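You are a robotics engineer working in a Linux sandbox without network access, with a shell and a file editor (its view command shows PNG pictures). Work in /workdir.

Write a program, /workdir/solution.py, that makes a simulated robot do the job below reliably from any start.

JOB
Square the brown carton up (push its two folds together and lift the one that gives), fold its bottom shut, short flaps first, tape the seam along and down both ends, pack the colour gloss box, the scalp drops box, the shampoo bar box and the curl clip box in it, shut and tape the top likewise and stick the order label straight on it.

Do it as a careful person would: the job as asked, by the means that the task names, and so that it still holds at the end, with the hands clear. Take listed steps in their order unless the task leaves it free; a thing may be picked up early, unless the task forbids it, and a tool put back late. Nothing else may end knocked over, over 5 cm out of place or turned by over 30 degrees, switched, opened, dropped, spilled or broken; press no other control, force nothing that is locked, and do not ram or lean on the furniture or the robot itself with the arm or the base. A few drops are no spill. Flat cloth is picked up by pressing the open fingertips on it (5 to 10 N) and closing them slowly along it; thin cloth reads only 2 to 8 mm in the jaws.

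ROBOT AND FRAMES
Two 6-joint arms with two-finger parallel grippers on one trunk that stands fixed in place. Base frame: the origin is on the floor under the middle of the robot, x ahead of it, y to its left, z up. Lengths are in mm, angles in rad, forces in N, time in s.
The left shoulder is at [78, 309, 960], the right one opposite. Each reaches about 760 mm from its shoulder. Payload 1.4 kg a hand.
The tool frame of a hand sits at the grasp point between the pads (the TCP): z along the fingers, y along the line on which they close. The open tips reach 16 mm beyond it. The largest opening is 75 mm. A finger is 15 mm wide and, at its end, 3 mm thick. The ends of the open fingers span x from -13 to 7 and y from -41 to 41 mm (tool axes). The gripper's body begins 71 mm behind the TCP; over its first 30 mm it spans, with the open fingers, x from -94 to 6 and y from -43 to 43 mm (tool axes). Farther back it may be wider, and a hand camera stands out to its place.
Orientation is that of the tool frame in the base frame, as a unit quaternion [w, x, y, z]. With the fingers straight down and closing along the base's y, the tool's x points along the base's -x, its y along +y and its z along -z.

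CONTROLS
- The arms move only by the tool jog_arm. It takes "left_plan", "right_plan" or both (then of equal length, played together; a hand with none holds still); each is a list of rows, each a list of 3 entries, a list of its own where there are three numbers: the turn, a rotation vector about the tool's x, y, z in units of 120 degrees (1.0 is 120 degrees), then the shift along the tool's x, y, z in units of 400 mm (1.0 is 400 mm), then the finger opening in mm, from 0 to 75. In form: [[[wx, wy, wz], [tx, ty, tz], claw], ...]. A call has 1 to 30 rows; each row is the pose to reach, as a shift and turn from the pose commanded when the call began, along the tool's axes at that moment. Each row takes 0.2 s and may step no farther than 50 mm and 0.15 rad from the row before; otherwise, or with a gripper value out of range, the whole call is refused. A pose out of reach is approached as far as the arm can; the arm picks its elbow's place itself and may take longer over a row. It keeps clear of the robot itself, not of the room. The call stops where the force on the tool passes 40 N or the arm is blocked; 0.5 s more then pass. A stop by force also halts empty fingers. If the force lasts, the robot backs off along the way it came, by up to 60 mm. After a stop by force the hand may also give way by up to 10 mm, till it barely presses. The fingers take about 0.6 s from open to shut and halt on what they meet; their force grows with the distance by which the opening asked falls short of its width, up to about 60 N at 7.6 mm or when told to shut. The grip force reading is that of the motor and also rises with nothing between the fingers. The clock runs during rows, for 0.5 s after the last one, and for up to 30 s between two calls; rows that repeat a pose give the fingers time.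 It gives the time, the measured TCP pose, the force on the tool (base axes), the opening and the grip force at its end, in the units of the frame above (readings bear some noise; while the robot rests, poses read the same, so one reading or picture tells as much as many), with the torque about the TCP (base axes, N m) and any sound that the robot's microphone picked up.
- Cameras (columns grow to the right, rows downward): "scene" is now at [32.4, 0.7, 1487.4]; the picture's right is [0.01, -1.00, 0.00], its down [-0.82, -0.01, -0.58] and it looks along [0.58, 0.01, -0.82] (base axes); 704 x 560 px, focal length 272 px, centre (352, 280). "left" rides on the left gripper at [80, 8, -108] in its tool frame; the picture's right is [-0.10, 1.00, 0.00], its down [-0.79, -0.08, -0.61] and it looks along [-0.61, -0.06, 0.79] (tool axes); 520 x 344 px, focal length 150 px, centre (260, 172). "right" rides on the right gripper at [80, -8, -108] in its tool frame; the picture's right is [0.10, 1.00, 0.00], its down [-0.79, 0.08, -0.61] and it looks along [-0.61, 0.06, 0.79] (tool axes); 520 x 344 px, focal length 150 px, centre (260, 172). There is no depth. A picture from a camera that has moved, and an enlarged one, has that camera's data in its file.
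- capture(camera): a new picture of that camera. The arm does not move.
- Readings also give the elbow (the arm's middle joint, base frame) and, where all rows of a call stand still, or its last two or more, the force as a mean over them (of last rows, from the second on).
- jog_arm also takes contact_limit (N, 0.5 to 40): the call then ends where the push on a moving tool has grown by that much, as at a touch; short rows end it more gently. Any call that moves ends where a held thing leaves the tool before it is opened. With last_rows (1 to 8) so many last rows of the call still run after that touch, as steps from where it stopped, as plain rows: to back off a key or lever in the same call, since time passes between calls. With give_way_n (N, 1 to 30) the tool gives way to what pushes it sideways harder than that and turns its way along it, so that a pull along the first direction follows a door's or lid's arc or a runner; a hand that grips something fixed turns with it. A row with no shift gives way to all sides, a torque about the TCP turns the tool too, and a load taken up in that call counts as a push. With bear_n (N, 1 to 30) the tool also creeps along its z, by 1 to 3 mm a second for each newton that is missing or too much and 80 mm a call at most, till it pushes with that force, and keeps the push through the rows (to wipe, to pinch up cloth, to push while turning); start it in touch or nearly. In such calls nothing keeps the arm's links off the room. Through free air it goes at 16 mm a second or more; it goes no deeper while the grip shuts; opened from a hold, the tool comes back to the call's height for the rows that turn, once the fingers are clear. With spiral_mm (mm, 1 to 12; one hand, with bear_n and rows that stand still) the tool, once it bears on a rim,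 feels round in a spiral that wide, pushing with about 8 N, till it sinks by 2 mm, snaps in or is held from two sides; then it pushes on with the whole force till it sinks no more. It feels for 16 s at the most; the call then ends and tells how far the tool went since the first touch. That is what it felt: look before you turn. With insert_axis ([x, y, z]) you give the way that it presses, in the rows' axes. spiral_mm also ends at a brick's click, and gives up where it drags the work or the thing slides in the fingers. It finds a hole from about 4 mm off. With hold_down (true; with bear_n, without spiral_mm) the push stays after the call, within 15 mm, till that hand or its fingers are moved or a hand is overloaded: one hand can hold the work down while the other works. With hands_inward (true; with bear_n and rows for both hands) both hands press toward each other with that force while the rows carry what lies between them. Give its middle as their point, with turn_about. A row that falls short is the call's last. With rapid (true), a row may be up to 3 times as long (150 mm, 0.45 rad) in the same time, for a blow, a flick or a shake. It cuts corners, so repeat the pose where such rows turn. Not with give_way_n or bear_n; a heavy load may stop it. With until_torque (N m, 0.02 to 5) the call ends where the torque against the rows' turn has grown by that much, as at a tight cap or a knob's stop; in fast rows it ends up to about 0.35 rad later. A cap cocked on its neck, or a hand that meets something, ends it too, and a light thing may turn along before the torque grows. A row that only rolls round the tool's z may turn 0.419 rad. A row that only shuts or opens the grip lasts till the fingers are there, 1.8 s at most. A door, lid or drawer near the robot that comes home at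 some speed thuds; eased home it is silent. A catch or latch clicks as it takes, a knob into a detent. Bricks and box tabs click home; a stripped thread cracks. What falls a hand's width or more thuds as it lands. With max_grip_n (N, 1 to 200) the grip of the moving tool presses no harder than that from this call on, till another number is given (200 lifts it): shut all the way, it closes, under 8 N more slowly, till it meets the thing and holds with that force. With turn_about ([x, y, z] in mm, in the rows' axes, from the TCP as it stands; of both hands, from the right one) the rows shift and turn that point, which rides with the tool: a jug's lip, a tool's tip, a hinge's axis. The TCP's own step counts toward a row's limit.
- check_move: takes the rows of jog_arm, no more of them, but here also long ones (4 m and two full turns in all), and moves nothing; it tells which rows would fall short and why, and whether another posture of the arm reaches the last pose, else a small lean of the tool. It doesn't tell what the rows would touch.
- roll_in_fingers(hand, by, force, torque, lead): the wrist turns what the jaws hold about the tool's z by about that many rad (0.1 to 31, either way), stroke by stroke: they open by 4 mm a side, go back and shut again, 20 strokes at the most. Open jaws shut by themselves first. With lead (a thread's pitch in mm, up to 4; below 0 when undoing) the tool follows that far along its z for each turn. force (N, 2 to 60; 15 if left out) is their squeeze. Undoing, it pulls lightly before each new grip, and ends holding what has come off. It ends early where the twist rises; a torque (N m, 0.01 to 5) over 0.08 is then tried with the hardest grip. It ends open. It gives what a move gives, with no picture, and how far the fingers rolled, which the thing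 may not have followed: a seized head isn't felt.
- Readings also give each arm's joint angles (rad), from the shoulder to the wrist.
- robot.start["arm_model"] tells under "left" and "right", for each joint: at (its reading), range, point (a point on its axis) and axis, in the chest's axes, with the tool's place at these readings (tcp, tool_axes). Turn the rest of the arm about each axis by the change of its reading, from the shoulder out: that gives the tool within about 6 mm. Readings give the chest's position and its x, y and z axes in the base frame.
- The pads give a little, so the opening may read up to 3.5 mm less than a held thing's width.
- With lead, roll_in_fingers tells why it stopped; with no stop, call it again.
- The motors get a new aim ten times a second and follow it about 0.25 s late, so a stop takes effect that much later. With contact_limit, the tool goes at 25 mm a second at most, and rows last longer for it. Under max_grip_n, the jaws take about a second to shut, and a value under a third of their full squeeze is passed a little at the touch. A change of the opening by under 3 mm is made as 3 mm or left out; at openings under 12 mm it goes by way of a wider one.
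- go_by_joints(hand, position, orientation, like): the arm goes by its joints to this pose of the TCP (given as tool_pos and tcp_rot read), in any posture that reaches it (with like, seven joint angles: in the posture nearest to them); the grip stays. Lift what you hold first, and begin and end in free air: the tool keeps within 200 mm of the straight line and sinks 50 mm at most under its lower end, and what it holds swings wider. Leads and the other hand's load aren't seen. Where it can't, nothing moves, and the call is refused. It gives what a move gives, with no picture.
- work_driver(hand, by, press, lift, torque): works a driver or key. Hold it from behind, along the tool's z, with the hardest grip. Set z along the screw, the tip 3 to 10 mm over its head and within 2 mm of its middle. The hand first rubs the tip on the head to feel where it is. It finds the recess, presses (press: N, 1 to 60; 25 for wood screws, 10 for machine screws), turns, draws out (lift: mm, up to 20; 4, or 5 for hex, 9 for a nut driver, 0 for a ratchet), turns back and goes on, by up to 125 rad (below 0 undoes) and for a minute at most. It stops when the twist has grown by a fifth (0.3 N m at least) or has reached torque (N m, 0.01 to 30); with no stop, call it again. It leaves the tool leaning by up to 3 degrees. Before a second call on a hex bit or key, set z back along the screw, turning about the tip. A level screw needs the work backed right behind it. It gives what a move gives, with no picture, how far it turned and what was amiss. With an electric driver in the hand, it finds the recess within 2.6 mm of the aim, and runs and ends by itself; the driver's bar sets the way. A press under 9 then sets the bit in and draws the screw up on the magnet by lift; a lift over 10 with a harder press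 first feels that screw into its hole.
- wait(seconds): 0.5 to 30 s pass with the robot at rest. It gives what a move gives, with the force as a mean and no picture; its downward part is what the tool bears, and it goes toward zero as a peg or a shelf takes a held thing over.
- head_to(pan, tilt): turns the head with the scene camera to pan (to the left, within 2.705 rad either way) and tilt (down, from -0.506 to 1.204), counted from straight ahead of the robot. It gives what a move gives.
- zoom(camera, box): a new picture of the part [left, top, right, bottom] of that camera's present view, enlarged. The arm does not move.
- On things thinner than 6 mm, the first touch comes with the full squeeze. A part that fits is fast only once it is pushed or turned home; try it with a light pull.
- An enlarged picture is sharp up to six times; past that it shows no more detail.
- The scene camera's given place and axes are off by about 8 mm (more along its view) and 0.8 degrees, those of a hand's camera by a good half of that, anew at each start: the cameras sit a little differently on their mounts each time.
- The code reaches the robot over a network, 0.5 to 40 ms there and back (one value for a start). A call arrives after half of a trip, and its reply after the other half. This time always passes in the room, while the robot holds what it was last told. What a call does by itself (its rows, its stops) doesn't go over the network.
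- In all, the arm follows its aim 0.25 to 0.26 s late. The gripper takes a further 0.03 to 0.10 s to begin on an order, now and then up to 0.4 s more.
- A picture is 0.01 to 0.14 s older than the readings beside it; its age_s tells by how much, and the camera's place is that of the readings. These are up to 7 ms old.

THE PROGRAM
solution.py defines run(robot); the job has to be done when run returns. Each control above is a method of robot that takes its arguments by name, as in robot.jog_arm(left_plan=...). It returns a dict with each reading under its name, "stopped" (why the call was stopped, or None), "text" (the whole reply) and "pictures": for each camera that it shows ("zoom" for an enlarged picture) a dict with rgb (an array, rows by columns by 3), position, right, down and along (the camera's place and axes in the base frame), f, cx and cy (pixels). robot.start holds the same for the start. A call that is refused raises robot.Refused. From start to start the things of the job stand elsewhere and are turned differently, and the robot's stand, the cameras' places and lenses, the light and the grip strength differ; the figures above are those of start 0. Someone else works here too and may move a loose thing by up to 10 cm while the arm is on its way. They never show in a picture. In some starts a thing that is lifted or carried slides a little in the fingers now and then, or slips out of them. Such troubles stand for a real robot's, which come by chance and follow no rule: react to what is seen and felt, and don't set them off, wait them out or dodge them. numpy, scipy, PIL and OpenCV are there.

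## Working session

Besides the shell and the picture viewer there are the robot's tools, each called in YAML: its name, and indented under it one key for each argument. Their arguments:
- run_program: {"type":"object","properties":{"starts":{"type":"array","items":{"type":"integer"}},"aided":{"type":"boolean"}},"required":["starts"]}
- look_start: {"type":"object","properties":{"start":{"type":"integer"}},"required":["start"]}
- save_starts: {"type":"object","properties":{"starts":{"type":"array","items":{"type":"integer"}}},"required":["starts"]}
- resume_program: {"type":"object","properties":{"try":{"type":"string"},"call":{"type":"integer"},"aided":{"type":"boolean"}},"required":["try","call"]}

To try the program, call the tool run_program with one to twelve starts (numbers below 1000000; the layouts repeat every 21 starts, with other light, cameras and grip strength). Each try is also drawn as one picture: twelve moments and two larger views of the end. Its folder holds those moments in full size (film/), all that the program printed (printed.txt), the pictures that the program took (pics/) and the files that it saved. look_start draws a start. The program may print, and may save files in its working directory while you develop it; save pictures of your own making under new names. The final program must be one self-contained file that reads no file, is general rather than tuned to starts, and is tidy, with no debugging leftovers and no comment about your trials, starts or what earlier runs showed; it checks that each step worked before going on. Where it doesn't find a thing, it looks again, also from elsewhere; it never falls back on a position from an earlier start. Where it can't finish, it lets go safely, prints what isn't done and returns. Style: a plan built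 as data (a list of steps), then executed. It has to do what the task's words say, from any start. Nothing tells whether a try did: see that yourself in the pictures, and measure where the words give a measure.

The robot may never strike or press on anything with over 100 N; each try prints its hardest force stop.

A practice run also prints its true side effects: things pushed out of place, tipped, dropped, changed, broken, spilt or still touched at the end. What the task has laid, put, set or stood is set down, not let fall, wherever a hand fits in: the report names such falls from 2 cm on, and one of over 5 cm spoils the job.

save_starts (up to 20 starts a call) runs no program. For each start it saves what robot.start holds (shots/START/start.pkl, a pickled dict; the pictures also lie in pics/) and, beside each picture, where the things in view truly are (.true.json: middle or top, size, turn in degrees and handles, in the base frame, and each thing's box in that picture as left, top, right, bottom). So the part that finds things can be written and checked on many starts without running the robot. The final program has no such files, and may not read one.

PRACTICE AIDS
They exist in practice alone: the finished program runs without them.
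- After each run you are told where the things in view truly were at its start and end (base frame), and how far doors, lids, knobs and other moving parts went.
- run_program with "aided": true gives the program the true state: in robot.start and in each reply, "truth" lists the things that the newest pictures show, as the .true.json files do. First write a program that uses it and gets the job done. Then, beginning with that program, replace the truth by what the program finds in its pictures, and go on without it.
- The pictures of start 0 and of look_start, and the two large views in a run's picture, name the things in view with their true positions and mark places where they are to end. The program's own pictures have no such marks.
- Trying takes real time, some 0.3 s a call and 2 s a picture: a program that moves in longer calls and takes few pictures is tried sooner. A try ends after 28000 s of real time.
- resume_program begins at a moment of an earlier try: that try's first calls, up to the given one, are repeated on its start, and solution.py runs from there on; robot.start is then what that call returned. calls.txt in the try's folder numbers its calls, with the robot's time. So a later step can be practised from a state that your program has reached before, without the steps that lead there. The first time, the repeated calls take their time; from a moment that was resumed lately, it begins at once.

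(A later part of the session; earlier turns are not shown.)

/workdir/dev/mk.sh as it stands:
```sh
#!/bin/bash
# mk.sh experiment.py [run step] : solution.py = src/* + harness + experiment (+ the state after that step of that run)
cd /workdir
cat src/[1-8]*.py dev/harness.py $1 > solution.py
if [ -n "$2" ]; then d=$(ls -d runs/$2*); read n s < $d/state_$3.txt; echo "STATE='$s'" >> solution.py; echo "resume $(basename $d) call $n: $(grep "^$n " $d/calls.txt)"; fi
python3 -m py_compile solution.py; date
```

```bash
cd /workdir; cat dev/harness.py; cat dev/x21.py; cat dev/fake.py; cat /tmp/t3.py /tmp/t4.py
```

```text
# ================================================================ development harness
import pickle, base64, time, traceback, json
np.set_printoptions(precision=1, suppress=True, linewidth=200)


def log(*a):
    with open('out.txt', 'a') as f: print(*a, file=f)


class Proxy:
    def __init__(self, robot, n=0):
        self.r, self.n, self.start, self.Refused = robot, n, robot.start, robot.Refused
        self.truth = robot.start.get('truth'); self.read = {k: list(map(float, np.atleast_1d(v))) for k, v in robot.start.items() if k.startswith(('left_', 'right_'))}
    def __getattr__(self, name):
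        f = getattr(self.r, name)
        def call(**k):
            self.n += 1
            out = f(**k)
            if 'left_tool_pos' in out: self.read = {k: list(map(float, np.atleast_1d(v))) for k, v in out.items() if k.startswith(('left_', 'right_'))}
            if name in ('capture', 'zoom'):
                self.truth = out.get('truth')
                with open('truth.jsonl', 'a') as g: g.write(json.dumps(dict(n=self.n, call=name, args=k, read=self.read, truth=self.truth)) + '\n')
            if out.get('stopped'): log('  STOP', self.n, out['stopped'])
            for line in out.get('text', '').split('\n'):
                if name != 'check_move' and any(w in line for w in ('leant', 'would meet', 'thud', 'click', 'crack', 'sound')): log('  TEXT', self.n, line[:200])
            return out
        return call
    def __reduce__(self): return (dict, ())


_move = Body.move
def move(self, left=None, right=None, tag='', **k):
    for h, ws in (('left', left), ('right', right)):
        if ws is not None:
            last = self.arms[h].goal; m = 9
            for w in ws if isinstance(ws, list) else [ws]:
                last = w.after(last); m = min(m, self.arms[h].margin(last))
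            if m < 0.04: log('  !! reach', tag, h, round(m, 2))
    ok = _move(self, left, right, **k)
    if tag:
        for h, ws in (('left', left), ('right', right)):
            a = self.arms[h]
            if ws is not None: log(f"  {tag} #{self.robot.n} t={self.last['t']} {h[0]} tip={a.tip} e={a.p - a.goal.p} re={np.degrees(rotvec(a.R @ a.goal.R.T))} w={a.width}")
    for h, ws in (('left', left), ('right', right)):
        a = self.arms[h]
        if ws is not None and not a.goal.force.any() and a.miss()[0] > (4.5 if k.get('exact') else 22):
            log(f"  ?? {tag} #{self.robot.n} {h[0]} e={a.p - a.goal.p} p={a.p} q={a.q.round(2).tolist()} dq={np.degrees(a.solve(a.goal) - a.q)} cmd={np.degrees(a.command - a.reading)} apart={apart(*[b.spheres(b.q, b.goal.grip) for b in self.arms.values()]):.0f} trunk={gaps(a.spheres(a.q, a.goal.grip), TRUNK).min():.0f}")
    return ok
Body.move = move


_nodes = Router.nodes
def nodes(self):
    out = _nodes(self)
    if out is None: log('  no route', self.arm.hand, [(int(g.argmin()), round(float(g.min()))) for _, g in self.ends], len(self.retreats(self.start)), len(self.retreats(self.end)), self.start.round(2).tolist(), self.end.round(2).tolist())
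    return out
Router.nodes = nodes


def project(pic, X):
    d = np.asarray(X, float) - pic["position"]
    z = d @ pic["along"]
    return np.stack([pic["cx"] + pic["f"] * (d @ pic["right"]) / z, pic["cy"] + pic["f"] * (d @ pic["down"]) / z], -1)


def peek(job, X, size, cam='scene'):
    """zoom picture round X"""
    robot = job.body.robot
    if cam != 'scene' or getattr(job, '_scene', None) is None:
        base = robot.capture(camera=cam)['pictures'][cam]
        base = dict(base, shape=base['rgb'].shape, rgb=None)
        if cam == 'scene': job._scene = base
    else: base = job._scene
    u, v = project(base, X); H, W = base['shape'][:2]
    w = min(W, size * base['f'] / ((np.array(X) - base['position']) @ base['along'])); h = w * H / W
    u = np.clip(u, w / 2, W - w / 2); v = np.clip(v, h / 2, H - h / 2)
    return robot.zoom(camera=cam, box=[int(u - w / 2), int(v - h / 2), int(u + w / 2), int(v + h / 2)])['pictures']['zoom']


def true_carton(truth, prior):
    T = {t['name'].replace('brown carton', '').strip(): t for t in truth if t['name'].startswith('brown carton')}
    c = replace(prior, flaps=dict(prior.flaps))
    for w in ('right', 'left', 'back'):
        if w + ' wall' in T: c.angle = T[w + ' wall']['now'] if w != 'back' else 180 - T['back wall']['now']
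    for (w, e) in c.flaps:
        k = f"{w} {'top' if e > 0 else 'bottom'} flap"
        if k in T: c.flaps[w, e] = T[k]['now']
    def at(x): return replace(c, centre=c.centre + x[:3], axes=Rotation.from_rotvec(x[3:] / 100).as_matrix() @ c.axes)
    def res(x):
        m = at(x); r = [x * 0.01]
        for w in WALLS:
            k = '' if w == 'front' else w + ' wall'
            if k in T: r.append(m.wall(w).centre - T[k]['centre'])
            for e in (-1, 1):
                k = f"{w} {'top' if e > 0 else 'bottom'} flap"
                if k in T: r.append(m.hinge(w, e)[0] - T[k]['pivot'])
        return np.concatenate(r)
    s = optimize.least_squares(res, np.zeros(6))
    return at(s.x), float(np.abs(s.fun).max()), T


def brief(c):
    return f"{c.centre} psi={c.yaw:.1f} ang={c.angle:.1f} " + ' '.join(f"{w[0]}{'bt'[e > 0]}={a:.0f}" for (w, e), a in c.flaps.items() if abs(a) > 2)


def see(job, tag='', size=620, snap=True):
    if snap: peek(job, job.carton.centre, size)
    if not job.body.robot.truth: return
    c, err, T = true_carton(job.body.robot.truth, job.carton)
    up = c.axes[:, np.argmax(np.abs(c.axes[2]))]; up = up * np.sign(up[2])
    log(f"  TRUE {tag} #{job.body.robot.n} {c.centre} psi={c.yaw:.1f} ang={c.angle:.1f} " + ' '.join(f"{k[0]}{k.split()[1][0]}={t['now']:.0f}" for k, t in T.items() if 'flap' in k and abs(t['now']) > 2) + f" up={(up[:2]*57.3)} n={len(T)}")


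_fit_carton = fit_carton
SCORES = []
def fit_carton(job, *a, **k):
    c, score = _fit_carton(job, *a, **k); SCORES.append(round(score, 2))
    return c, score


_measure = measure
def measure(job, *a, **k):
    was = job.carton; SCORES.clear()
    try: c = _measure(job, *a, **k)
    except Failed: log('  unseen', SCORES); see(job, snap=False); raise
    log(f"  seen #{job.body.robot.n} {brief(c)} s={SCORES} moved={c.centre[:2] - was.centre[:2]} {wrap(c.yaw - was.yaw):.1f}")
    see(job, snap=False)
    return c


def seat_truth(job, seat):
    t = truth_of(job, job.held.name)
    if t: log('      true', t, 'est', job.body.arms[job.held.hand].tool.bears(seat).centre, 'was', job.body.arms[job.held.hand].tool.bears(job.held.seat).centre)


def truth_of(job, name):
    t = [t for t in job.body.robot.truth or [] if t['name'] == {GUN: 'red tape gun'}.get(name, name)]
    return t and (t[0]['centre'], t[0]['yaw'], t[0]['tilt'])


def recorded(name):
    f = globals()[name]
    def g(job, *a, **k):
        if isinstance(job.body.robot.r, object) and hasattr(job.body.robot.r, 'zoom'):
            last = job.body.last; job.body.last = {k: v for k, v in last.items() if k not in ('pictures', 'truth', 'arm_model', 'text')}
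            with open('cases.txt', 'a') as out: out.write(base64.b64encode(pickle.dumps((name, job.body.robot.n, freeze((job, a, k))))).decode() + '\n')
            job.body.last = last
        return f(job, *a, **k)
    globals()[name] = g


for _name in ('measure', 'find', 'seen_from', 'reseat'): recorded(_name)


def run(robot):
    g = globals()
    first = 0
    log('cwd', __import__('os').getcwd(), sorted(robot.start)[:30])
    if g.get('STATE'):
        first, n, job = pickle.loads(base64.b64decode(STATE))
        job = thaw(job); job.body.robot = Proxy(robot, n)
    else:
        job = Job(Proxy(robot))
    names = [s[0] for s in STEPS]
    if isinstance(first, str): first = names.index(first) + 1
    for name, step, *args in STEPS[first:]:
        t0 = time.process_time()
        try:
            if not g.get('RETRY'): step(job, *args)
            elif not attempt(job, Step(name, step, tuple(args))): print('failed in', name); return
        except Exception:
            log(traceback.format_exc()[-700:]); print('failed in', name); return
        log(f"== {name} done #{job.body.robot.n} t={job.body.last['t']} cpu={time.process_time() - t0:.1f}")
        job.body.last = {k: v for k, v in job.body.last.items() if k not in ('pictures', 'truth', 'arm_model')}
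        with open(f'state_{name}.txt', 'w') as f:
            f.write(f"{job.body.robot.n} " + base64.b64encode(pickle.dumps((name, job.body.robot.n, freeze(job)))).decode())


def freeze(o):
    if isinstance(o, Proxy): return None
    if isinstance(o, Eyes): return ('__obj__', 'Eyes', freeze(dict(mounts=o.mounts, whole={k: replace(p, rgb=p.rgb.shape, hidden=None) for k, p in o.whole.items()})))
    if isinstance(o, np.ndarray): return ('__array__', o.tolist(), o.shape, str(o.dtype))
    if isinstance(o, dict): return {k: freeze(v) for k, v in o.items()}
    if isinstance(o, list): return [freeze(v) for v in o]
    if isinstance(o, tuple): return tuple(freeze(v) for v in o)
    if isinstance(o, np.generic): return o.item()
    if isinstance(o, type({}.keys())): return list(o)
    if type(o).__name__ in globals() and hasattr(o, '__dict__'): return ('__obj__', type(o).__name__, freeze(vars(o)))
    return o


def thaw(o):
    if isinstance(o, tuple) and o and isinstance(o[0], str) and o[0] == '__array__': return np.array(o[1], o[3]).reshape(o[2])
    if isinstance(o, tuple) and o and isinstance(o[0], str) and o[0] == '__obj__':
        x = object.__new__(globals()[o[1]]); x.__dict__.update(thaw(o[2]))
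        if isinstance(x, Picture): x.rgb = np.zeros(x.rgb, np.uint8)
        if isinstance(x, Job) and hasattr(x, 'eyes'): x.eyes.body = x.body
        if isinstance(x, Body): x.left, x.right = x.arms['left'], x.arms['right']
        return x
    if isinstance(o, dict): return {k: thaw(v) for k, v in o.items()}
    if isinstance(o, list): return [thaw(v) for v in o]
    if isinstance(o, tuple): return tuple(thaw(v) for v in o)
    return o



STEPS=[('survey',survey),('room',make_room),('square',square_up),('stand',stand_up),('short',fold_short,BOTTOM),('long',fold_long,BOTTOM),
 ('tape1',tape,BOTTOM),('tape2',tape,BOTTOM),('upright',turn_upright)]+[(n.split()[0],pack,n) for n in BOXES]+[('tshort',fold_short,TOP),('tlong',fold_long,TOP),('tape3',tape,TOP),('tape4',tape,TOP),('lay',lay_label),('press',press_label),('gunback',return_gun)]
RETRY=True
"""Dry run of solution.py on a perfect robot from the surveyed layouts: fake.py K [last step]"""
import sys, pickle, os, json, types, numpy as np
k = sys.argv[1]; os.makedirs(f'/tmp/fake/{k}', exist_ok=True); os.chdir(f'/tmp/fake/{k}')
if os.path.exists('out.txt'): os.remove('out.txt')
M = types.ModuleType('solution'); sys.modules['solution'] = M; G = M.__dict__
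exec(compile(open('/tmp/sol_fake.py').read(), 'solution.py', 'exec'), G)
class Fake:
    class Refused(Exception): pass
    start = {}; t = 0
    def reply(s):
        out = dict(t=round(s.t, 1), stopped=None, text='')
        for h, a in s.job.body.arms.items():
            q = a.solve(a.goal.moved(-8 * M.unit(a.goal.force)) if h == 'right' and a.goal.force[1] > 1.5 and s.job.carton.angle < 12 and s.job.body.left.goal.force[2] < -10 else a.goal); q = np.clip(q - a.zero - M.droop(h, q) + M.SAG * a.effort(a.goal, q), M.LOW, M.HIGH)
            out.update({h + '_joint angles': np.insert(q, 2, 0), h + '_width': s.width(h, a), h + '_force': [0, 0, 0]})
        return out
    def width(s, h, a):
        if a.goal.grip: a.had = None; return a.goal.grip
        if getattr(a, 'had', None): return a.had
        if a.width > 15:
            for n, t in s.job.things.items():
                if n in M.BOXES and np.linalg.norm(t.centre - a.goal.p) < 55: a.had = t.size[0]; return a.had
                if n == M.GUN and np.linalg.norm(t.centre - a.goal.p) < 90: a.had = 21.8; return 21.8
            if np.linalg.norm(s.job.carton.flap('back', -1).centre - a.goal.p) < 60: a.had = 3; return 3
        return 0.0
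    def jog_arm(s, **k): s.t += 0.5 + 0.2 * len(k.get('left_plan') or k.get('right_plan')); return s.reply()
    def wait(s, seconds): s.t += seconds; return s.reply()
    def go_by_joints(s, **k): s.t += 0.7; return s.reply()
f = Fake()
_thaw = M.thaw
def thaw(o):
    x = _thaw(o)
    if isinstance(x, M.Job):
        f.job = x
        for a, v in dict(work_spot=None,packing_spot=None, lane=None, gun_home=None, stroked=None, taped=set()).items(): vars(x).setdefault(a, v)
        vars(x.carton).setdefault('goods', {})
    return x
M.thaw = thaw
M.Eyes.look = lambda *a, **k: None
def measure(job, *guesses, movable=tuple(M.SIDE), **k):
    c = job.carton
    for key, a in c.flaps.items():
        if key[0] in M.SHORT and 78 < a < 84: c.flaps[key] = 85
    M.clear_picture(job, c.solids(), 500, movable); return c
def find(job, name):
    M.clear_picture(job, M.kind_for(name, job.things[name]).parts(M.place_of(job.things[name])), 300); return job.things[name]
M.measure, M.find = measure, find
M.seen_from = lambda job, hand, name, thing: thing
M.label_on_carton = lambda job, near, sure: near
M.check_feeder = lambda job: None
M.shows_tape = M.opens = lambda *a: True
M.reseat = M.peek = M.see = lambda *a, **k: None
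M.Arm.learn = lambda *a: None
for name in ('wall_taped', 'label_pose'):
    if 'FAKE_' + name in G: G[name] = G['FAKE_' + name]
if len(sys.argv) > 3: M.STATE = open(f'state_{sys.argv[3]}.txt').read().split()[1]
else: M.STATE = open(f'/workdir/v/lay/{k}.txt').read().split()[1]
if len(sys.argv) > 2 and sys.argv[2] != '-': M.STEPS = M.STEPS[:[s[0] for s in M.STEPS].index(sys.argv[2]) + 1]
M.RETRY = False
M.run(f)
exec(open('/workdir/dev/data.py').read())
import s as S, base64
S.log=lambda *a:None
def st(k,step): return thaw(pickle.loads(base64.b64decode(open(f'/tmp/fake/{k}/state_{step}.txt').read().split()[1]))[2])
job=st(1,'room'); start=job.carton
def near_ease(flat,hand,hold):
    tube=flat.sheared(88); key=('back',BOTTOM); gr=tube.folded(['back'],BOTTOM,-15).flap(*key)
    return least(job.body.eases(hand,[(replace(on_flap(tube.flap(*key),hold,50,off),R=on_flap(gr,hold,0).R),job.solids('carton')) for off in (0,52)]))
print(job.top(), place_of(start))
for yaw in (75,85,95):
  for y in range(-200,-89,20):
    print(yaw,y,' '.join(f"{least(squaring_eases(job,f)):5.2f}/{near_ease(f,'left',(-50,50,1)):5.2f}" for f in (start.placed(x,y,yaw) for x in range(400,501,20))))
exec(open('/workdir/dev/data.py').read())
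import s as S, base64
S.log=lambda *a:None
def st(k,step): return thaw(pickle.loads(base64.b64decode(open(f'/tmp/fake/{k}/state_{step}.txt').read().split()[1]))[2])
job=st(1,'square'); start=job.carton; body=job.body; key=('back',BOTTOM)
print(brief(start), job.work_spot, {n:place_of(t) for n,t in job.things.items()})
around=job.solids('carton'); course=raising(start,*job.work_spot,105); gr=course[0].flap(*key)
among=[(t.flap(*key), around+[s for s in t.solids() if norm(s.centre-t.flap(*key).centre)>1]) for t in course]
rows=[]
for hand,shift,slant,side in product(SIDE,range(-90,91,15),range(-70,71,10),(1,-1)):
    hold=(shift,slant,side)
    palm=gaps(body.arms[hand].spheres_at(on_flap(among[-1][0],hold,4))[16:],[among[-1][0]]).min()/8
    near=[min(body.eases(hand,[(replace(on_flap(start.flap(*key),hold,50,off),R=on_flap(gr,hold,0).R),among[0][1])])) for off in (0,52)]
    way=[min(body.eases(hand,[(on_flap(f,hold,4),s)])) for f,s in among[1:-1]]
    end=min(body.eases(hand,[(on_flap(among[-1][0],hold,50,off),among[-1][1]) for off in (0,52)]))
    rows.append((min(palm,*near,*way,end),hand,hold,round(palm,2),np.round(near,2).tolist(),np.round(way,2).tolist(),round(end,2)))
for r in sorted(rows,reverse=True)[:14]: print(round(r[0],2),*r[1:])
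```

```bash
cd /workdir; cat dev/data.py; cat dev/imp.py; dev/mk.sh dev/x21.py; ls /tmp/fake/1; tail -20 /tmp/fake/1/out.txt | cut -c1-200; python3 /tmp/t4.py
```

```text
exec(open('/workdir/dev/imp.py').read())
from s import *
import json,glob,time,pickle,os,sys
from PIL import Image
def rundir(run): return f"/workdir/runs/{run}" if os.path.isdir(f"/workdir/runs/{run}") else glob.glob(f"/workdir/runs/{run}*")[0]
def load(run):
    d=rundir(run)
    rows=[json.loads(l) for l in open(d+'/truth.jsonl')]
    fs=sorted(glob.glob(d+'/pics/*.png'),key=lambda f:int(os.path.basename(f).split('_')[0])); fs=[f for f in fs if not os.path.basename(f).startswith('000')]
    out=[]; k=len(fs)-1
    for r in rows[::-1]:
        want='zoom' if r['call']=='zoom' else r['args']['camera']
        while not fs[k].endswith(want+'.png'): k-=1
        f=fs[k]; k-=1
        j=json.load(open(f[:-4]+'.json')); j['rgb']=np.array(Image.open(f).convert('RGB'))
        out.append(dict(name=os.path.basename(f)[:-4],cam=r['args']['camera'],shot=j,read=r['read'],truth=r['truth'],n=r['n'],call=r['call']))
    return out[::-1]
class Still:
    def __init__(s,start): s.start=start
def start_of(run):
    d=rundir(run); P={}
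    for c in ('scene','left','right'):
        j=json.load(open(f'{d}/pics/000_{c}.json')); j['rgb']=np.array(Image.open(f'{d}/pics/000_{c}.png').convert('RGB')); P[c]=j
    return P
def restore(run,step='cal'):
    import base64
    n,s=open(rundir(run)+f'/state_{step}.txt').read().split()
    return thaw(pickle.loads(base64.b64decode(s))[2])
def placed(job,d):
    job.body.take(scalars(d['read'])); p=job.eyes.placed(Picture.given(d['cam'],d['shot'])); return replace(p,hidden=p.covered(job.body.spheres()))
def draw(im,pic,solids,col=(255,0,0),k=1):
    for s in solids:
        c=s.corners()
        if pic.depth(c).min()<20: continue
        u=(pic.pixels(c)+.5)*k-.5
        for bit in (1,2,4):
            for i in range(8):
                if not i&bit: cv2.line(im,tuple((u[i]*16).astype(int).tolist()),tuple((u[i|bit]*16).astype(int).tolist()),col,1,cv2.LINE_AA,4)
    return im
def sheet(ims,cols,name='a',w=None):
    w=w or 1500//cols; ims=[cv2.resize(i,(w,int(w*i.shape[0]/i.shape[1])),interpolation=cv2.INTER_AREA) for i in ims]; h=max(i.shape[0] for i in ims)
    W=np.zeros((h*((len(ims)+cols-1)//cols),w*cols,3),np.uint8)
    for k,i in enumerate(ims): W[k//cols*h:k//cols*h+i.shape[0],k%cols*w:(k%cols+1)*w]=i
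    Image.fromarray(W).save(f'/workdir/v/{name}.png')
def scalars(r): return {k:(v[0] if len(v)==1 else v) for k,v in r.items()}
RUNS=['060_start0','061_start1','060_start2']+[f'061_start{k}' for k in range(3,14)]+['060_start20']

def traced(pic,solids,k=2,box=None,col=(0,255,255)):
    im=cv2.resize(pic.rgb,None,fx=k,fy=k,interpolation=cv2.INTER_CUBIC); t=Tracing(pic,solids,[],None,3)
    for a,r in zip(t.at,t.run): cv2.line(im,tuple((((a-r/4+.5)*k-.5)*16).astype(int).tolist()),tuple((((a+r/4+.5)*k-.5)*16).astype(int).tolist()),col,1,cv2.LINE_AA,4)
    if box and len(t.at):
        c=(t.at.min(0)+t.at.max(0))/2*k; h=np.ptp(t.at,axis=0).max()*k*.6+6
        im=cv2.getRectSubPix(im,(int(2*h),int(2*h)),tuple(c.tolist()))
    return im
import sys,types
M=types.ModuleType('s'); sys.modules['s']=M; exec(compile(open('/workdir/solution.py').read(),'solution.py','exec'),M.__dict__)
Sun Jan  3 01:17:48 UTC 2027
out.txt
state_colour.txt
state_curl.txt
state_gunback.txt
state_lay.txt
state_long.txt
state_plan.txt
state_press.txt
state_room.txt
state_scalp.txt
state_shampoo.txt
state_short.txt
state_show.txt
state_square.txt
state_stand.txt
state_tape1.txt
state_tape2.txt
state_tape3.txt
state_tape4.txt
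state_tlong.txt
state_tshort.txt
state_upright.txt
  press #23 t=40.1 r tip=[ 448.5 -247.8  749.1] e=[0. 0. 0.] re=[ 0. -0. -0.] w=0.0
  slid #24 t=44.4 l tip=[442.   -1.4 749.1] e=[ 0. -0.  0.] re=[-0. -0.  0.] w=0.0
  slid #24 t=44.4 r tip=[ 382.5 -223.6  749.1] e=[0. 0. 0.] re=[ 0. -0. -0.] w=0.0
  table #32 t=59.6 l tip=[305.3 -10.7 740. ] e=[-0.  0. -0.] re=[ 0.  0. -0.] w=0.0
  press #38 t=67.0 l tip=[320.8 -14.9 743. ] e=[-0. -0. -0.] re=[-0.  0. -0.] w=0.0
  touch #41 t=72.9 r tip=[ 366.9 -290.8  731.5] e=[-2.  -7.3 -2.5] re=[-0.  0.  0.] w=0.0
  lift #42 t=77.6 r tip=[ 369.6 -280.8  788. ] e=[-2.  -7.3 -2.5] re=[ 0.  0. -0.] w=0.0
  over #44 t=86.6 r tip=[426.4 -68.6 815. ] e=[-0. -0. -0.] re=[-0.  0.  0.] w=0.0
== square done #47 t=99.6 cpu=9.6
Traceback (most recent call last):
  File "solution.py", line 2897, in run
    if not g.get('RETRY'): step(job, *args)
                           ~~~~^^^^^^^^^^^^
  File "solution.py", line 1983, in stand_up
    hand, hold, course, _, _ = feasible(found, "stand the carton up")
                               ~~~~~~~~^^^^^^^^^^^^^^^^^^^^^^^^^^^^^^
  File "solution.py", line 1328, in feasible
    raise Failed(f"no way to {what}")
solution.Failed: no way to stand the carton up

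[433.5 -42.6 818.5] psi=75.0 ang=88.0  [ 418.3 -150. ] {'table': array([ 605.9, -111.9,    0.2]), 'leaflet': array([ 827.4, -133.5,   -0.3]), 'order label': array([637.4, 176.9,   6.2]), 'tape gun': array([ 494.1, -399.4,   17.5]), 'colour gloss box': array([540.1, 219.9, -11.6]), 'scalp drops box': array([355.6, 223.8, -93.6]), 'curl clip box': array([341., 334.,  73.]), 'label feeder': array([663.3, 179.7,   6.2]), 'shampoo bar box': array([398.3, 421.8, 109.8])}
-0.03 left (75, 20, 1) 1.42 [1.31, 0.04] [1.76, 1.76, -0.03, -0.03, -0.03] -0.03
-0.03 left (60, 20, 1) 1.04 [1.42, 0.19] [2.13, 2.05, -0.03, -0.03, -0.03] -0.03
-0.03 left (45, 30, 1) 0.36 [0.99, 0.66] [1.0, 1.0, -0.03, -0.03, -0.03] -0.03
-0.03 left (30, 30, 1) 0.68 [0.79, 0.67] [0.64, 0.64, 0.36, -0.03, -0.03] -0.03
-0.03 left (15, 30, 1) 1.15 [0.64, 0.56] [0.47, 0.47, 0.47, -0.03, -0.03] -0.03
-0.03 left (15, 20, 1) 0.57 [1.2, 0.62] [1.32, 1.32, -0.03, -0.03, -0.03] -0.03
-0.03 left (0, 30, 1) 1.68 [0.66, 0.43] [0.53, 0.53, 0.53, -0.03, -0.03] -0.03
-0.03 left (-30, 30, 1) 2.91 [0.44, 0.14] [1.23, 1.23, 1.23, -0.03, -0.03] -0.03
-0.03 left (-30, 20, 1) 1.52 [0.84, 0.7] [1.55, 1.55, 1.14, -0.03, -0.03] -0.03
-0.03 left (-45, 30, 1) 3.36 [0.34, -0.01] [1.37, 1.73, 1.73, -0.03, -0.03] -0.03
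-0.03 left (45, 20, 1) 0.75 [1.44, 0.46] [1.88, 1.88, -0.03, -0.03, -0.03] -0.03
-0.03 left (30, 20, 1) 0.58 [1.32, 0.61] [1.54, 1.54, -0.03, -0.03, -0.03] -0.03
-0.03 left (0, 20, 1) 0.73 [1.08, 0.65] [1.26, 1.26, -0.03, -0.03, -0.03] -0.03
-0.03 left (-15, 30, 1) 2.3 [0.55, 0.29] [0.81, 0.81, 0.81, -0.03, -0.03] -0.03
```

```bash
cd /workdir; cat src/64_carry.py
```

```text
# ---------------------------------------------------------------- taking, carrying and dragging

PACKING_REACH = 515.0


@dataclass(eq=False)
class Hold:
    """The tool's place and axes in a thing's own axes, the thing's width there, and by how much the jaws open wider."""
    p: np.ndarray
    R: np.ndarray
    width: float
    spare: float

    def on(self, thing, share=1.0):
        return Way(thing.at(*self.p), thing.axes @ self.R, min(self.width + share * self.spare, OPEN), ZERO, ZERO)


def on_handle(lean, side, back=0):
    return Hold(HANDLE - back * EX, frame(sin(lean) * EX - cos(lean) * EZ, y=side * EY), 22, 44)


def on_box(size, shift, lean, side):
    R = frame(rot(EX, lean) @ -EZ, y=side * EX)
    return Hold(vec(0, shift * size[1], size[2] / 2 - 15) - TIP * R[:, 2], R, size[0], 24)


def holds_of(name, size):
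    """The ways to take a thing from above, each with its cost."""
    if name == GUN:
        holds = [(abs(lean) / 400 + back / 100, on_handle(lean, side, back)) for lean, side, back in product(range(-20, 41, 10), (1, -1), (0, 15, 30))]
        spheres = hand_spheres("right", 66)
        return [(cost, hold) for cost, hold in holds if gaps(np.column_stack([hold.p + spheres[:, :3] @ hold.R.T, spheres[:, 3]]), KINDS[GUN].bulk[1:]).min() > 12]
    return [(abs(shift) / 3 + abs(lean) / 600, on_box(size, shift, lean, side))
            for shift, lean, side in product((0, -0.15, 0.15, -0.3, 0.3), (0, -10, 10, -20, 20, -32, 32, -45, 45, -56, 56), (1, -1))]


def load_of(name, seat):
    if name == GUN:
        return Load(GUN_WEIGHT, seat.at(*GUN_MASS_CENTRE), np.array([(*seat.at(*sphere[:3]), sphere[3]) for sphere in GUN_SPHERES]))
    if name == LABEL:
        return Load(0.0, seat.centre, np.array([(*seat.at(x, y, -sag), 18) for x, sag in ((0, 10), (42, 28)) for y in (-22, 22)]))
    return Load(0.6, seat.centre, np.array([(*seat.at(0, f * seat.size[1], 0), 0.62 * seat.size[0]) for f in (-0.35, 0, 0.35)]))


def way_down(job, thing):
    """The shifts from its place through which a thing comes down to it; into the carton, well off the flap at the nearer end."""
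    carton = job.carton
    if not carton.holds(thing):
        return [55 * EZ, 6 * EZ]
    rim = carton.centre[2] + HEIGHT / 2 - thing.corners()[:, 2].min()
    inward = 14 * np.sign(carton.along @ (carton.centre - thing.centre)) * carton.along
    return [inward + (rim + above) * EZ for above in (FLAP + 14, FLAP / 2, -12)] + [6 * EZ]


def hold_eases(job, name, thing, hand, hold, share):
    """How easily a hand takes or leaves a thing at this place, with the jaws so far open."""
    way, solids = hold.on(thing, share), job.solids(name)
    yield from job.body.eases(hand, [(way.moved(shift), solids) for shift in (ZERO, *way_down(job, thing)[:-1])], job.carton.holds(thing))
    yield gaps(job.body.arms[hand].spheres_at(way)[:6], job.solids(name, "table")).min() / 4 + 0.6


def best_carry(job, name, thing, goals, hands=tuple(SIDE), enough=np.inf):
    """The hand, the hold and the goal, of these (cost, goal) pairs, with which the thing is most easily carried; and the ease."""
    picks = [(cost, hand, hold, least(hold_eases(job, name, thing, hand, hold, 1))) for hand in hands for cost, hold in holds_of(name, thing.size)]

    def checks(option):
        hand, hold, goal, ease = option
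        yield ease
        yield from hold_eases(job, name, goal, hand, hold, 0.25)

    options = [(cost + more, (hand, hold, goal, ease)) for cost, hand, hold, ease in picks if ease > 0 for more, goal in goals]
    option, ease = best_of(options, checks, enough)
    return option and option[:3], ease


def either_way(box, cost=0.0):
    return [(cost, replace(box, axes=box.axes @ rot(EZ, turn))) for turn in (0, 180)]


def take(job, name, hand, hold):
    body, arm, known = job.body, job.body.arms[hand], job.things[name]
    job.travel(exact=1, **{hand: hold.on(known).moved(55 * EZ)})
    thing = seen_from(job, hand, name, known)
    if thing is None:
        raise Failed(f"the {name} is no longer where it was")
    body.move(**{hand: hold.on(thing).moved(26 * EZ)}, step=15, exact=1)
    body.move(**{hand: hold.on(thing)}, step=10, exact=2, tag='down')
    if arm.miss()[0] > 8:
        raise Failed(f"the fingers do not get round the {name}")
    body.move(**{hand: Way(grip=0.0)}, hold=9, max_grip_n=200 if name == GUN else 14, tag='shut')
    if abs(arm.width - hold.width + 1) > 4:
        raise Failed(f"the {name} is not in the fingers")
    job.held = Held(name, hand, hold, thing, arm.tool.local(thing))
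    arm.load = load_of(name, job.held.seat)
    del job.things[name]
    body.move(**{hand: arm.goal.moved(55 * EZ)}, step=12, hold=1, tag='lift')
    check_held(job)


def check_held(job):
    if job.slipped():
        raise Failed(f"the {job.held.name} has slipped out")


def note_fall(job):
    """What has slipped out lies about under the hand."""
    held, arm = job.held, job.body.arms[job.held.hand]
    job.things[held.name] = kind_for(held.name, held.seat).at(*place_of(arm.tool.bears(held.seat)))
    job.held, arm.load = None, Load()


def reseat(job):
    """See how the thing now sits in the fingers, unless the gripper hides most of it: it may have slid or turned between them."""
    check_held(job)
    held, arm = job.held, job.body.arms[job.held.hand]
    if held.seat.centre[0] < -40:
        return
    kind = kind_for(held.name, held.seat)
    picture = job.eyes.look(held.hand)

    def seat(v):
        return Solid(v[:3], turned(v[3:]), ZERO).bears(held.seat)

    v, score = fit(lambda v: [arm.tool.bears(seat(v)).bears(part) for part in kind.shown], np.zeros(6), (5, 1, 5, 0.01, 0.07, 0.01),
                   [picture], [], kind.tint, (16, 7, 3))
    log('   reseat', v[:3], np.degrees(v[3:]), round(score, 2)); seat_truth(job, seat(v))
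    if score > 0.6:
        held.seat = seat(v)
        arm.load = load_of(held.name, held.seat)


def put(job, goal):
    body, held, shifts = job.body, job.held, way_down(job, goal)
    hand, arm = held.hand, job.body.arms[held.hand]
    job.travel(exact=1, **{hand: held.at(goal).moved(shifts[0])})
    reseat(job)
    way = held.at(goal)
    for shift in shifts:
        body.move(**{hand: way.moved(shift)}, step=10, exact=2, tag='lower')
        check_held(job)
        if arm.miss()[0] > (25 if held.name == GUN else 14):
            raise Failed(f"the {held.name} does not get down to its place")
    arm.load = Load()
    body.move(**{hand: way.moved(ZERO, -(5 if held.name == GUN else 1.5) * EZ)}, step=3, hold=2, tag='set')
    free = replace(way, grip=min(arm.width + (40 if held.name == GUN else 12), OPEN))
    body.move(**{hand: free}, hold=2, max_grip_n=200)
    job.held, job.things[held.name] = None, goal
    body.move(**{hand: free.moved(25 * EZ)}, step=8, exact=1, tag='free')
    body.move(**{hand: [free.moved(shift) for shift in shifts[-2::-1]]}, step=15)


def put_back(job):
    """Set the held thing down where it was taken from, or as near there as there is room."""
    held, solids, others = job.held, job.solids(), job.solids("table")

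    def checks(goal):
        parts = [goal.bears(part) for part in kind_for(held.name, goal).bulk]
        yield min(job.on_table(parts) - job.on_table([held.origin]), job.on_table(parts), 0) / 10 + 1
        yield clearance(parts, others) / 5
        yield from (4 * ease for ease in job.body.eases(held.hand, [(held.at(goal).moved(shift), solids) for shift in way_down(job, goal)], True))

    goals = [(norm(shift) / 400, held.origin.moved(shift)) for shift in grid((-150, 151, 30), (-150, 151, 30), (0, 1, 1))]
    put(job, best_of(goals, checks)[0])


def carry(job, name, hand, hold, goal):
    log('carry', name, hand, hold.p, hold.R[:, 2].round(2).tolist(), place_of(job.things[name]), '->', place_of(goal))
    take(job, name, hand, hold)
    put(job, goal)


def plan_drag(job, name, courses):
    among = job.solids(), job.solids(name)
    return job.aim(lambda h, R: [(touching(courses[h][k], -EZ, R), among[k]) for k in (0, -1)], dict.fromkeys(courses, downward(48)))


def drag(job, name, courses, force):
    """Drag a thing over the table with a fingertip of one or both hands pressed on it, through each hand's points."""
    body, R = job.body, feasible(plan_drag(job, name, courses), f"drag the {name}")

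    def at(k, push):
        return {h: touching(points[k], -EZ, R[h], push) for h, points in courses.items()}

    job.travel(**at(0, -35))
    body.move(**at(0, -8), exact=2)
    body.move(**at(0, force), hold=1, tag='press')
    body.move(**{h: [touching(b, -EZ, R[h], force).moved(ZERO, force * (0.3 * unit(b - a + 1e-6) - EZ)) for a, b in zip(points, points[1:])]
                 for h, points in courses.items()}, step=6, hold=1, tag='slid')
    body.move(**at(-1, 0))
    body.move(**at(-1, -40))


def drag_box(job, name, point, shift):
    points = [point, point + shift]
    hand = max(SIDE, key=lambda h: plan_drag(job, name, {h: points})[1] - max(norm(p - shoulder_of(h)) for p in points) / 300)
    drag(job, name, {hand: points}, 8)


def draw_near(job, name, goals):
    """Drag a box to where a hand can carry it on to one of these goals, or at least toward the robot."""
    box, others = job.things[name], job.solids(name, "table")

    def checks(shift):
        yield job.on_table([box.moved(shift)]) / 15
        yield clearance([box.moved(f * shift) for f in (0.3, 0.6, 1)], others) / 8
        yield max(best_carry(job, name, box.moved(shift), goals, enough=0.6)[1], -shift[0] / 500)

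    shifts = [far * heading(way) for far in (60, 100, 140) for way in range(100, 261, 20)]
    shift = feasible(best_of([(norm(shift) / 600, shift) for shift in shifts], checks, 0.6), f"get at the {name}")
    log('draw near', name, box.centre, shift)
    drag_box(job, name, box.at(0, 0, box.size[2] / 2) - box.size[0] / 5 * unit(shift), shift)
    job.things[name] = box.moved(shift)


def handy_places(job, name, lane):
    """Free places for a box left of this line, each with its cost: the least where the left hand can take it aslant to pack it."""
    (near, _), (_, left) = job.top()
    size, others, goals = job.things[name].size, job.solids(name, "table"), []
    for x, y, turn in grid((near + 40, max(640, near + 300), 25), (lane + 20, min(left - 20, lane + 400), 25), (-20, 21, 20)):
        out = vec(x, y, 0) - level(shoulder_of("left"))
        spot = standing(x, y, TABLE, azimuth(out) - 90 + turn, size)
        if job.on_table([spot]) > 10 and spot.corners()[:, 1].min() > lane and (room := clearance([spot], others)) > 26:
            cost = max(abs(norm(out) - 420) - 70, 0) / 300 + abs(turn) / 200 + min(room, 80) / 600 + (left - y) / 1500
            goals += either_way(spot, cost + 1 - least(hold_eases(job, name, spot, "left", on_box(size, 0.15, 45, -1), 1)))
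    return goals


def plan_aside(job, name):
    return best_carry(job, name, job.things[name], handy_places(job, name, job.lane), enough=0.9)


def set_aside(job, name):
    """One move of a box toward a place left of the carton's work: a carry there, a carry to where the left hand can take it on, or a drag."""
    how, ease = plan_aside(job, name)
    if ease < 0.25:
        halfway = [(cost, goal) for cost, goal in handy_places(job, name, job.lane - 250) if cost < 1.2 and goal.centre[1] < job.lane + 40]
        how, ease = best_carry(job, name, job.things[name], halfway, enough=0.9)
    if ease < 0.25:
        draw_near(job, name, halfway)
    else:
        carry(job, name, *how)
    find(job, name)


def make_room(job):
    """Choose where the carton is to be worked on and where to be packed, and set the boxes that lie in its way aside."""
    fixed, near = job.solids("carton", "table", *BOXES), job.top()[0, 0]
    wanted = vec(420, -150) + max(near - 335, 0) * vec(1, 0.8)

    def checks(xy):
        yield (gaps(np.array([(*xy, z, 0) for z in (760, 820, 900)]), fixed).min() - 140) / 30

    spots = grid((near + 85, wanted[0] + 1, 5), (-250, -50, 10))
    job.work_spot = feasible(best_of([(norm(xy - wanted) / 300, xy) for xy in spots], checks), "stand the carton on the table")
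    ahead = max(near + 65, 380) - shoulder_of("left")[0]
    job.packing_spot = shoulder_of("left")[:2] + vec(ahead, -np.sqrt(PACKING_REACH**2 - ahead**2))
    job.lane = max(job.work_spot[1] + 190, job.packing_spot[1] + 165, job.carton.creases()[0][1] + 100)
    log('spots', job.work_spot, job.packing_spot, 'lane', job.lane)
    for name in BOXES:
        find(job, name)
    for _ in range(12):
        strays = [name for name in BOXES if job.things[name].corners()[:, 1].min() < job.lane - 12]
        if not strays:
            return
        set_aside(job, max(strays, key=lambda name: plan_aside(job, name)[1] - job.things[name].centre[0] / 5000))
    raise Failed("the boxes do not get out of the way")
```

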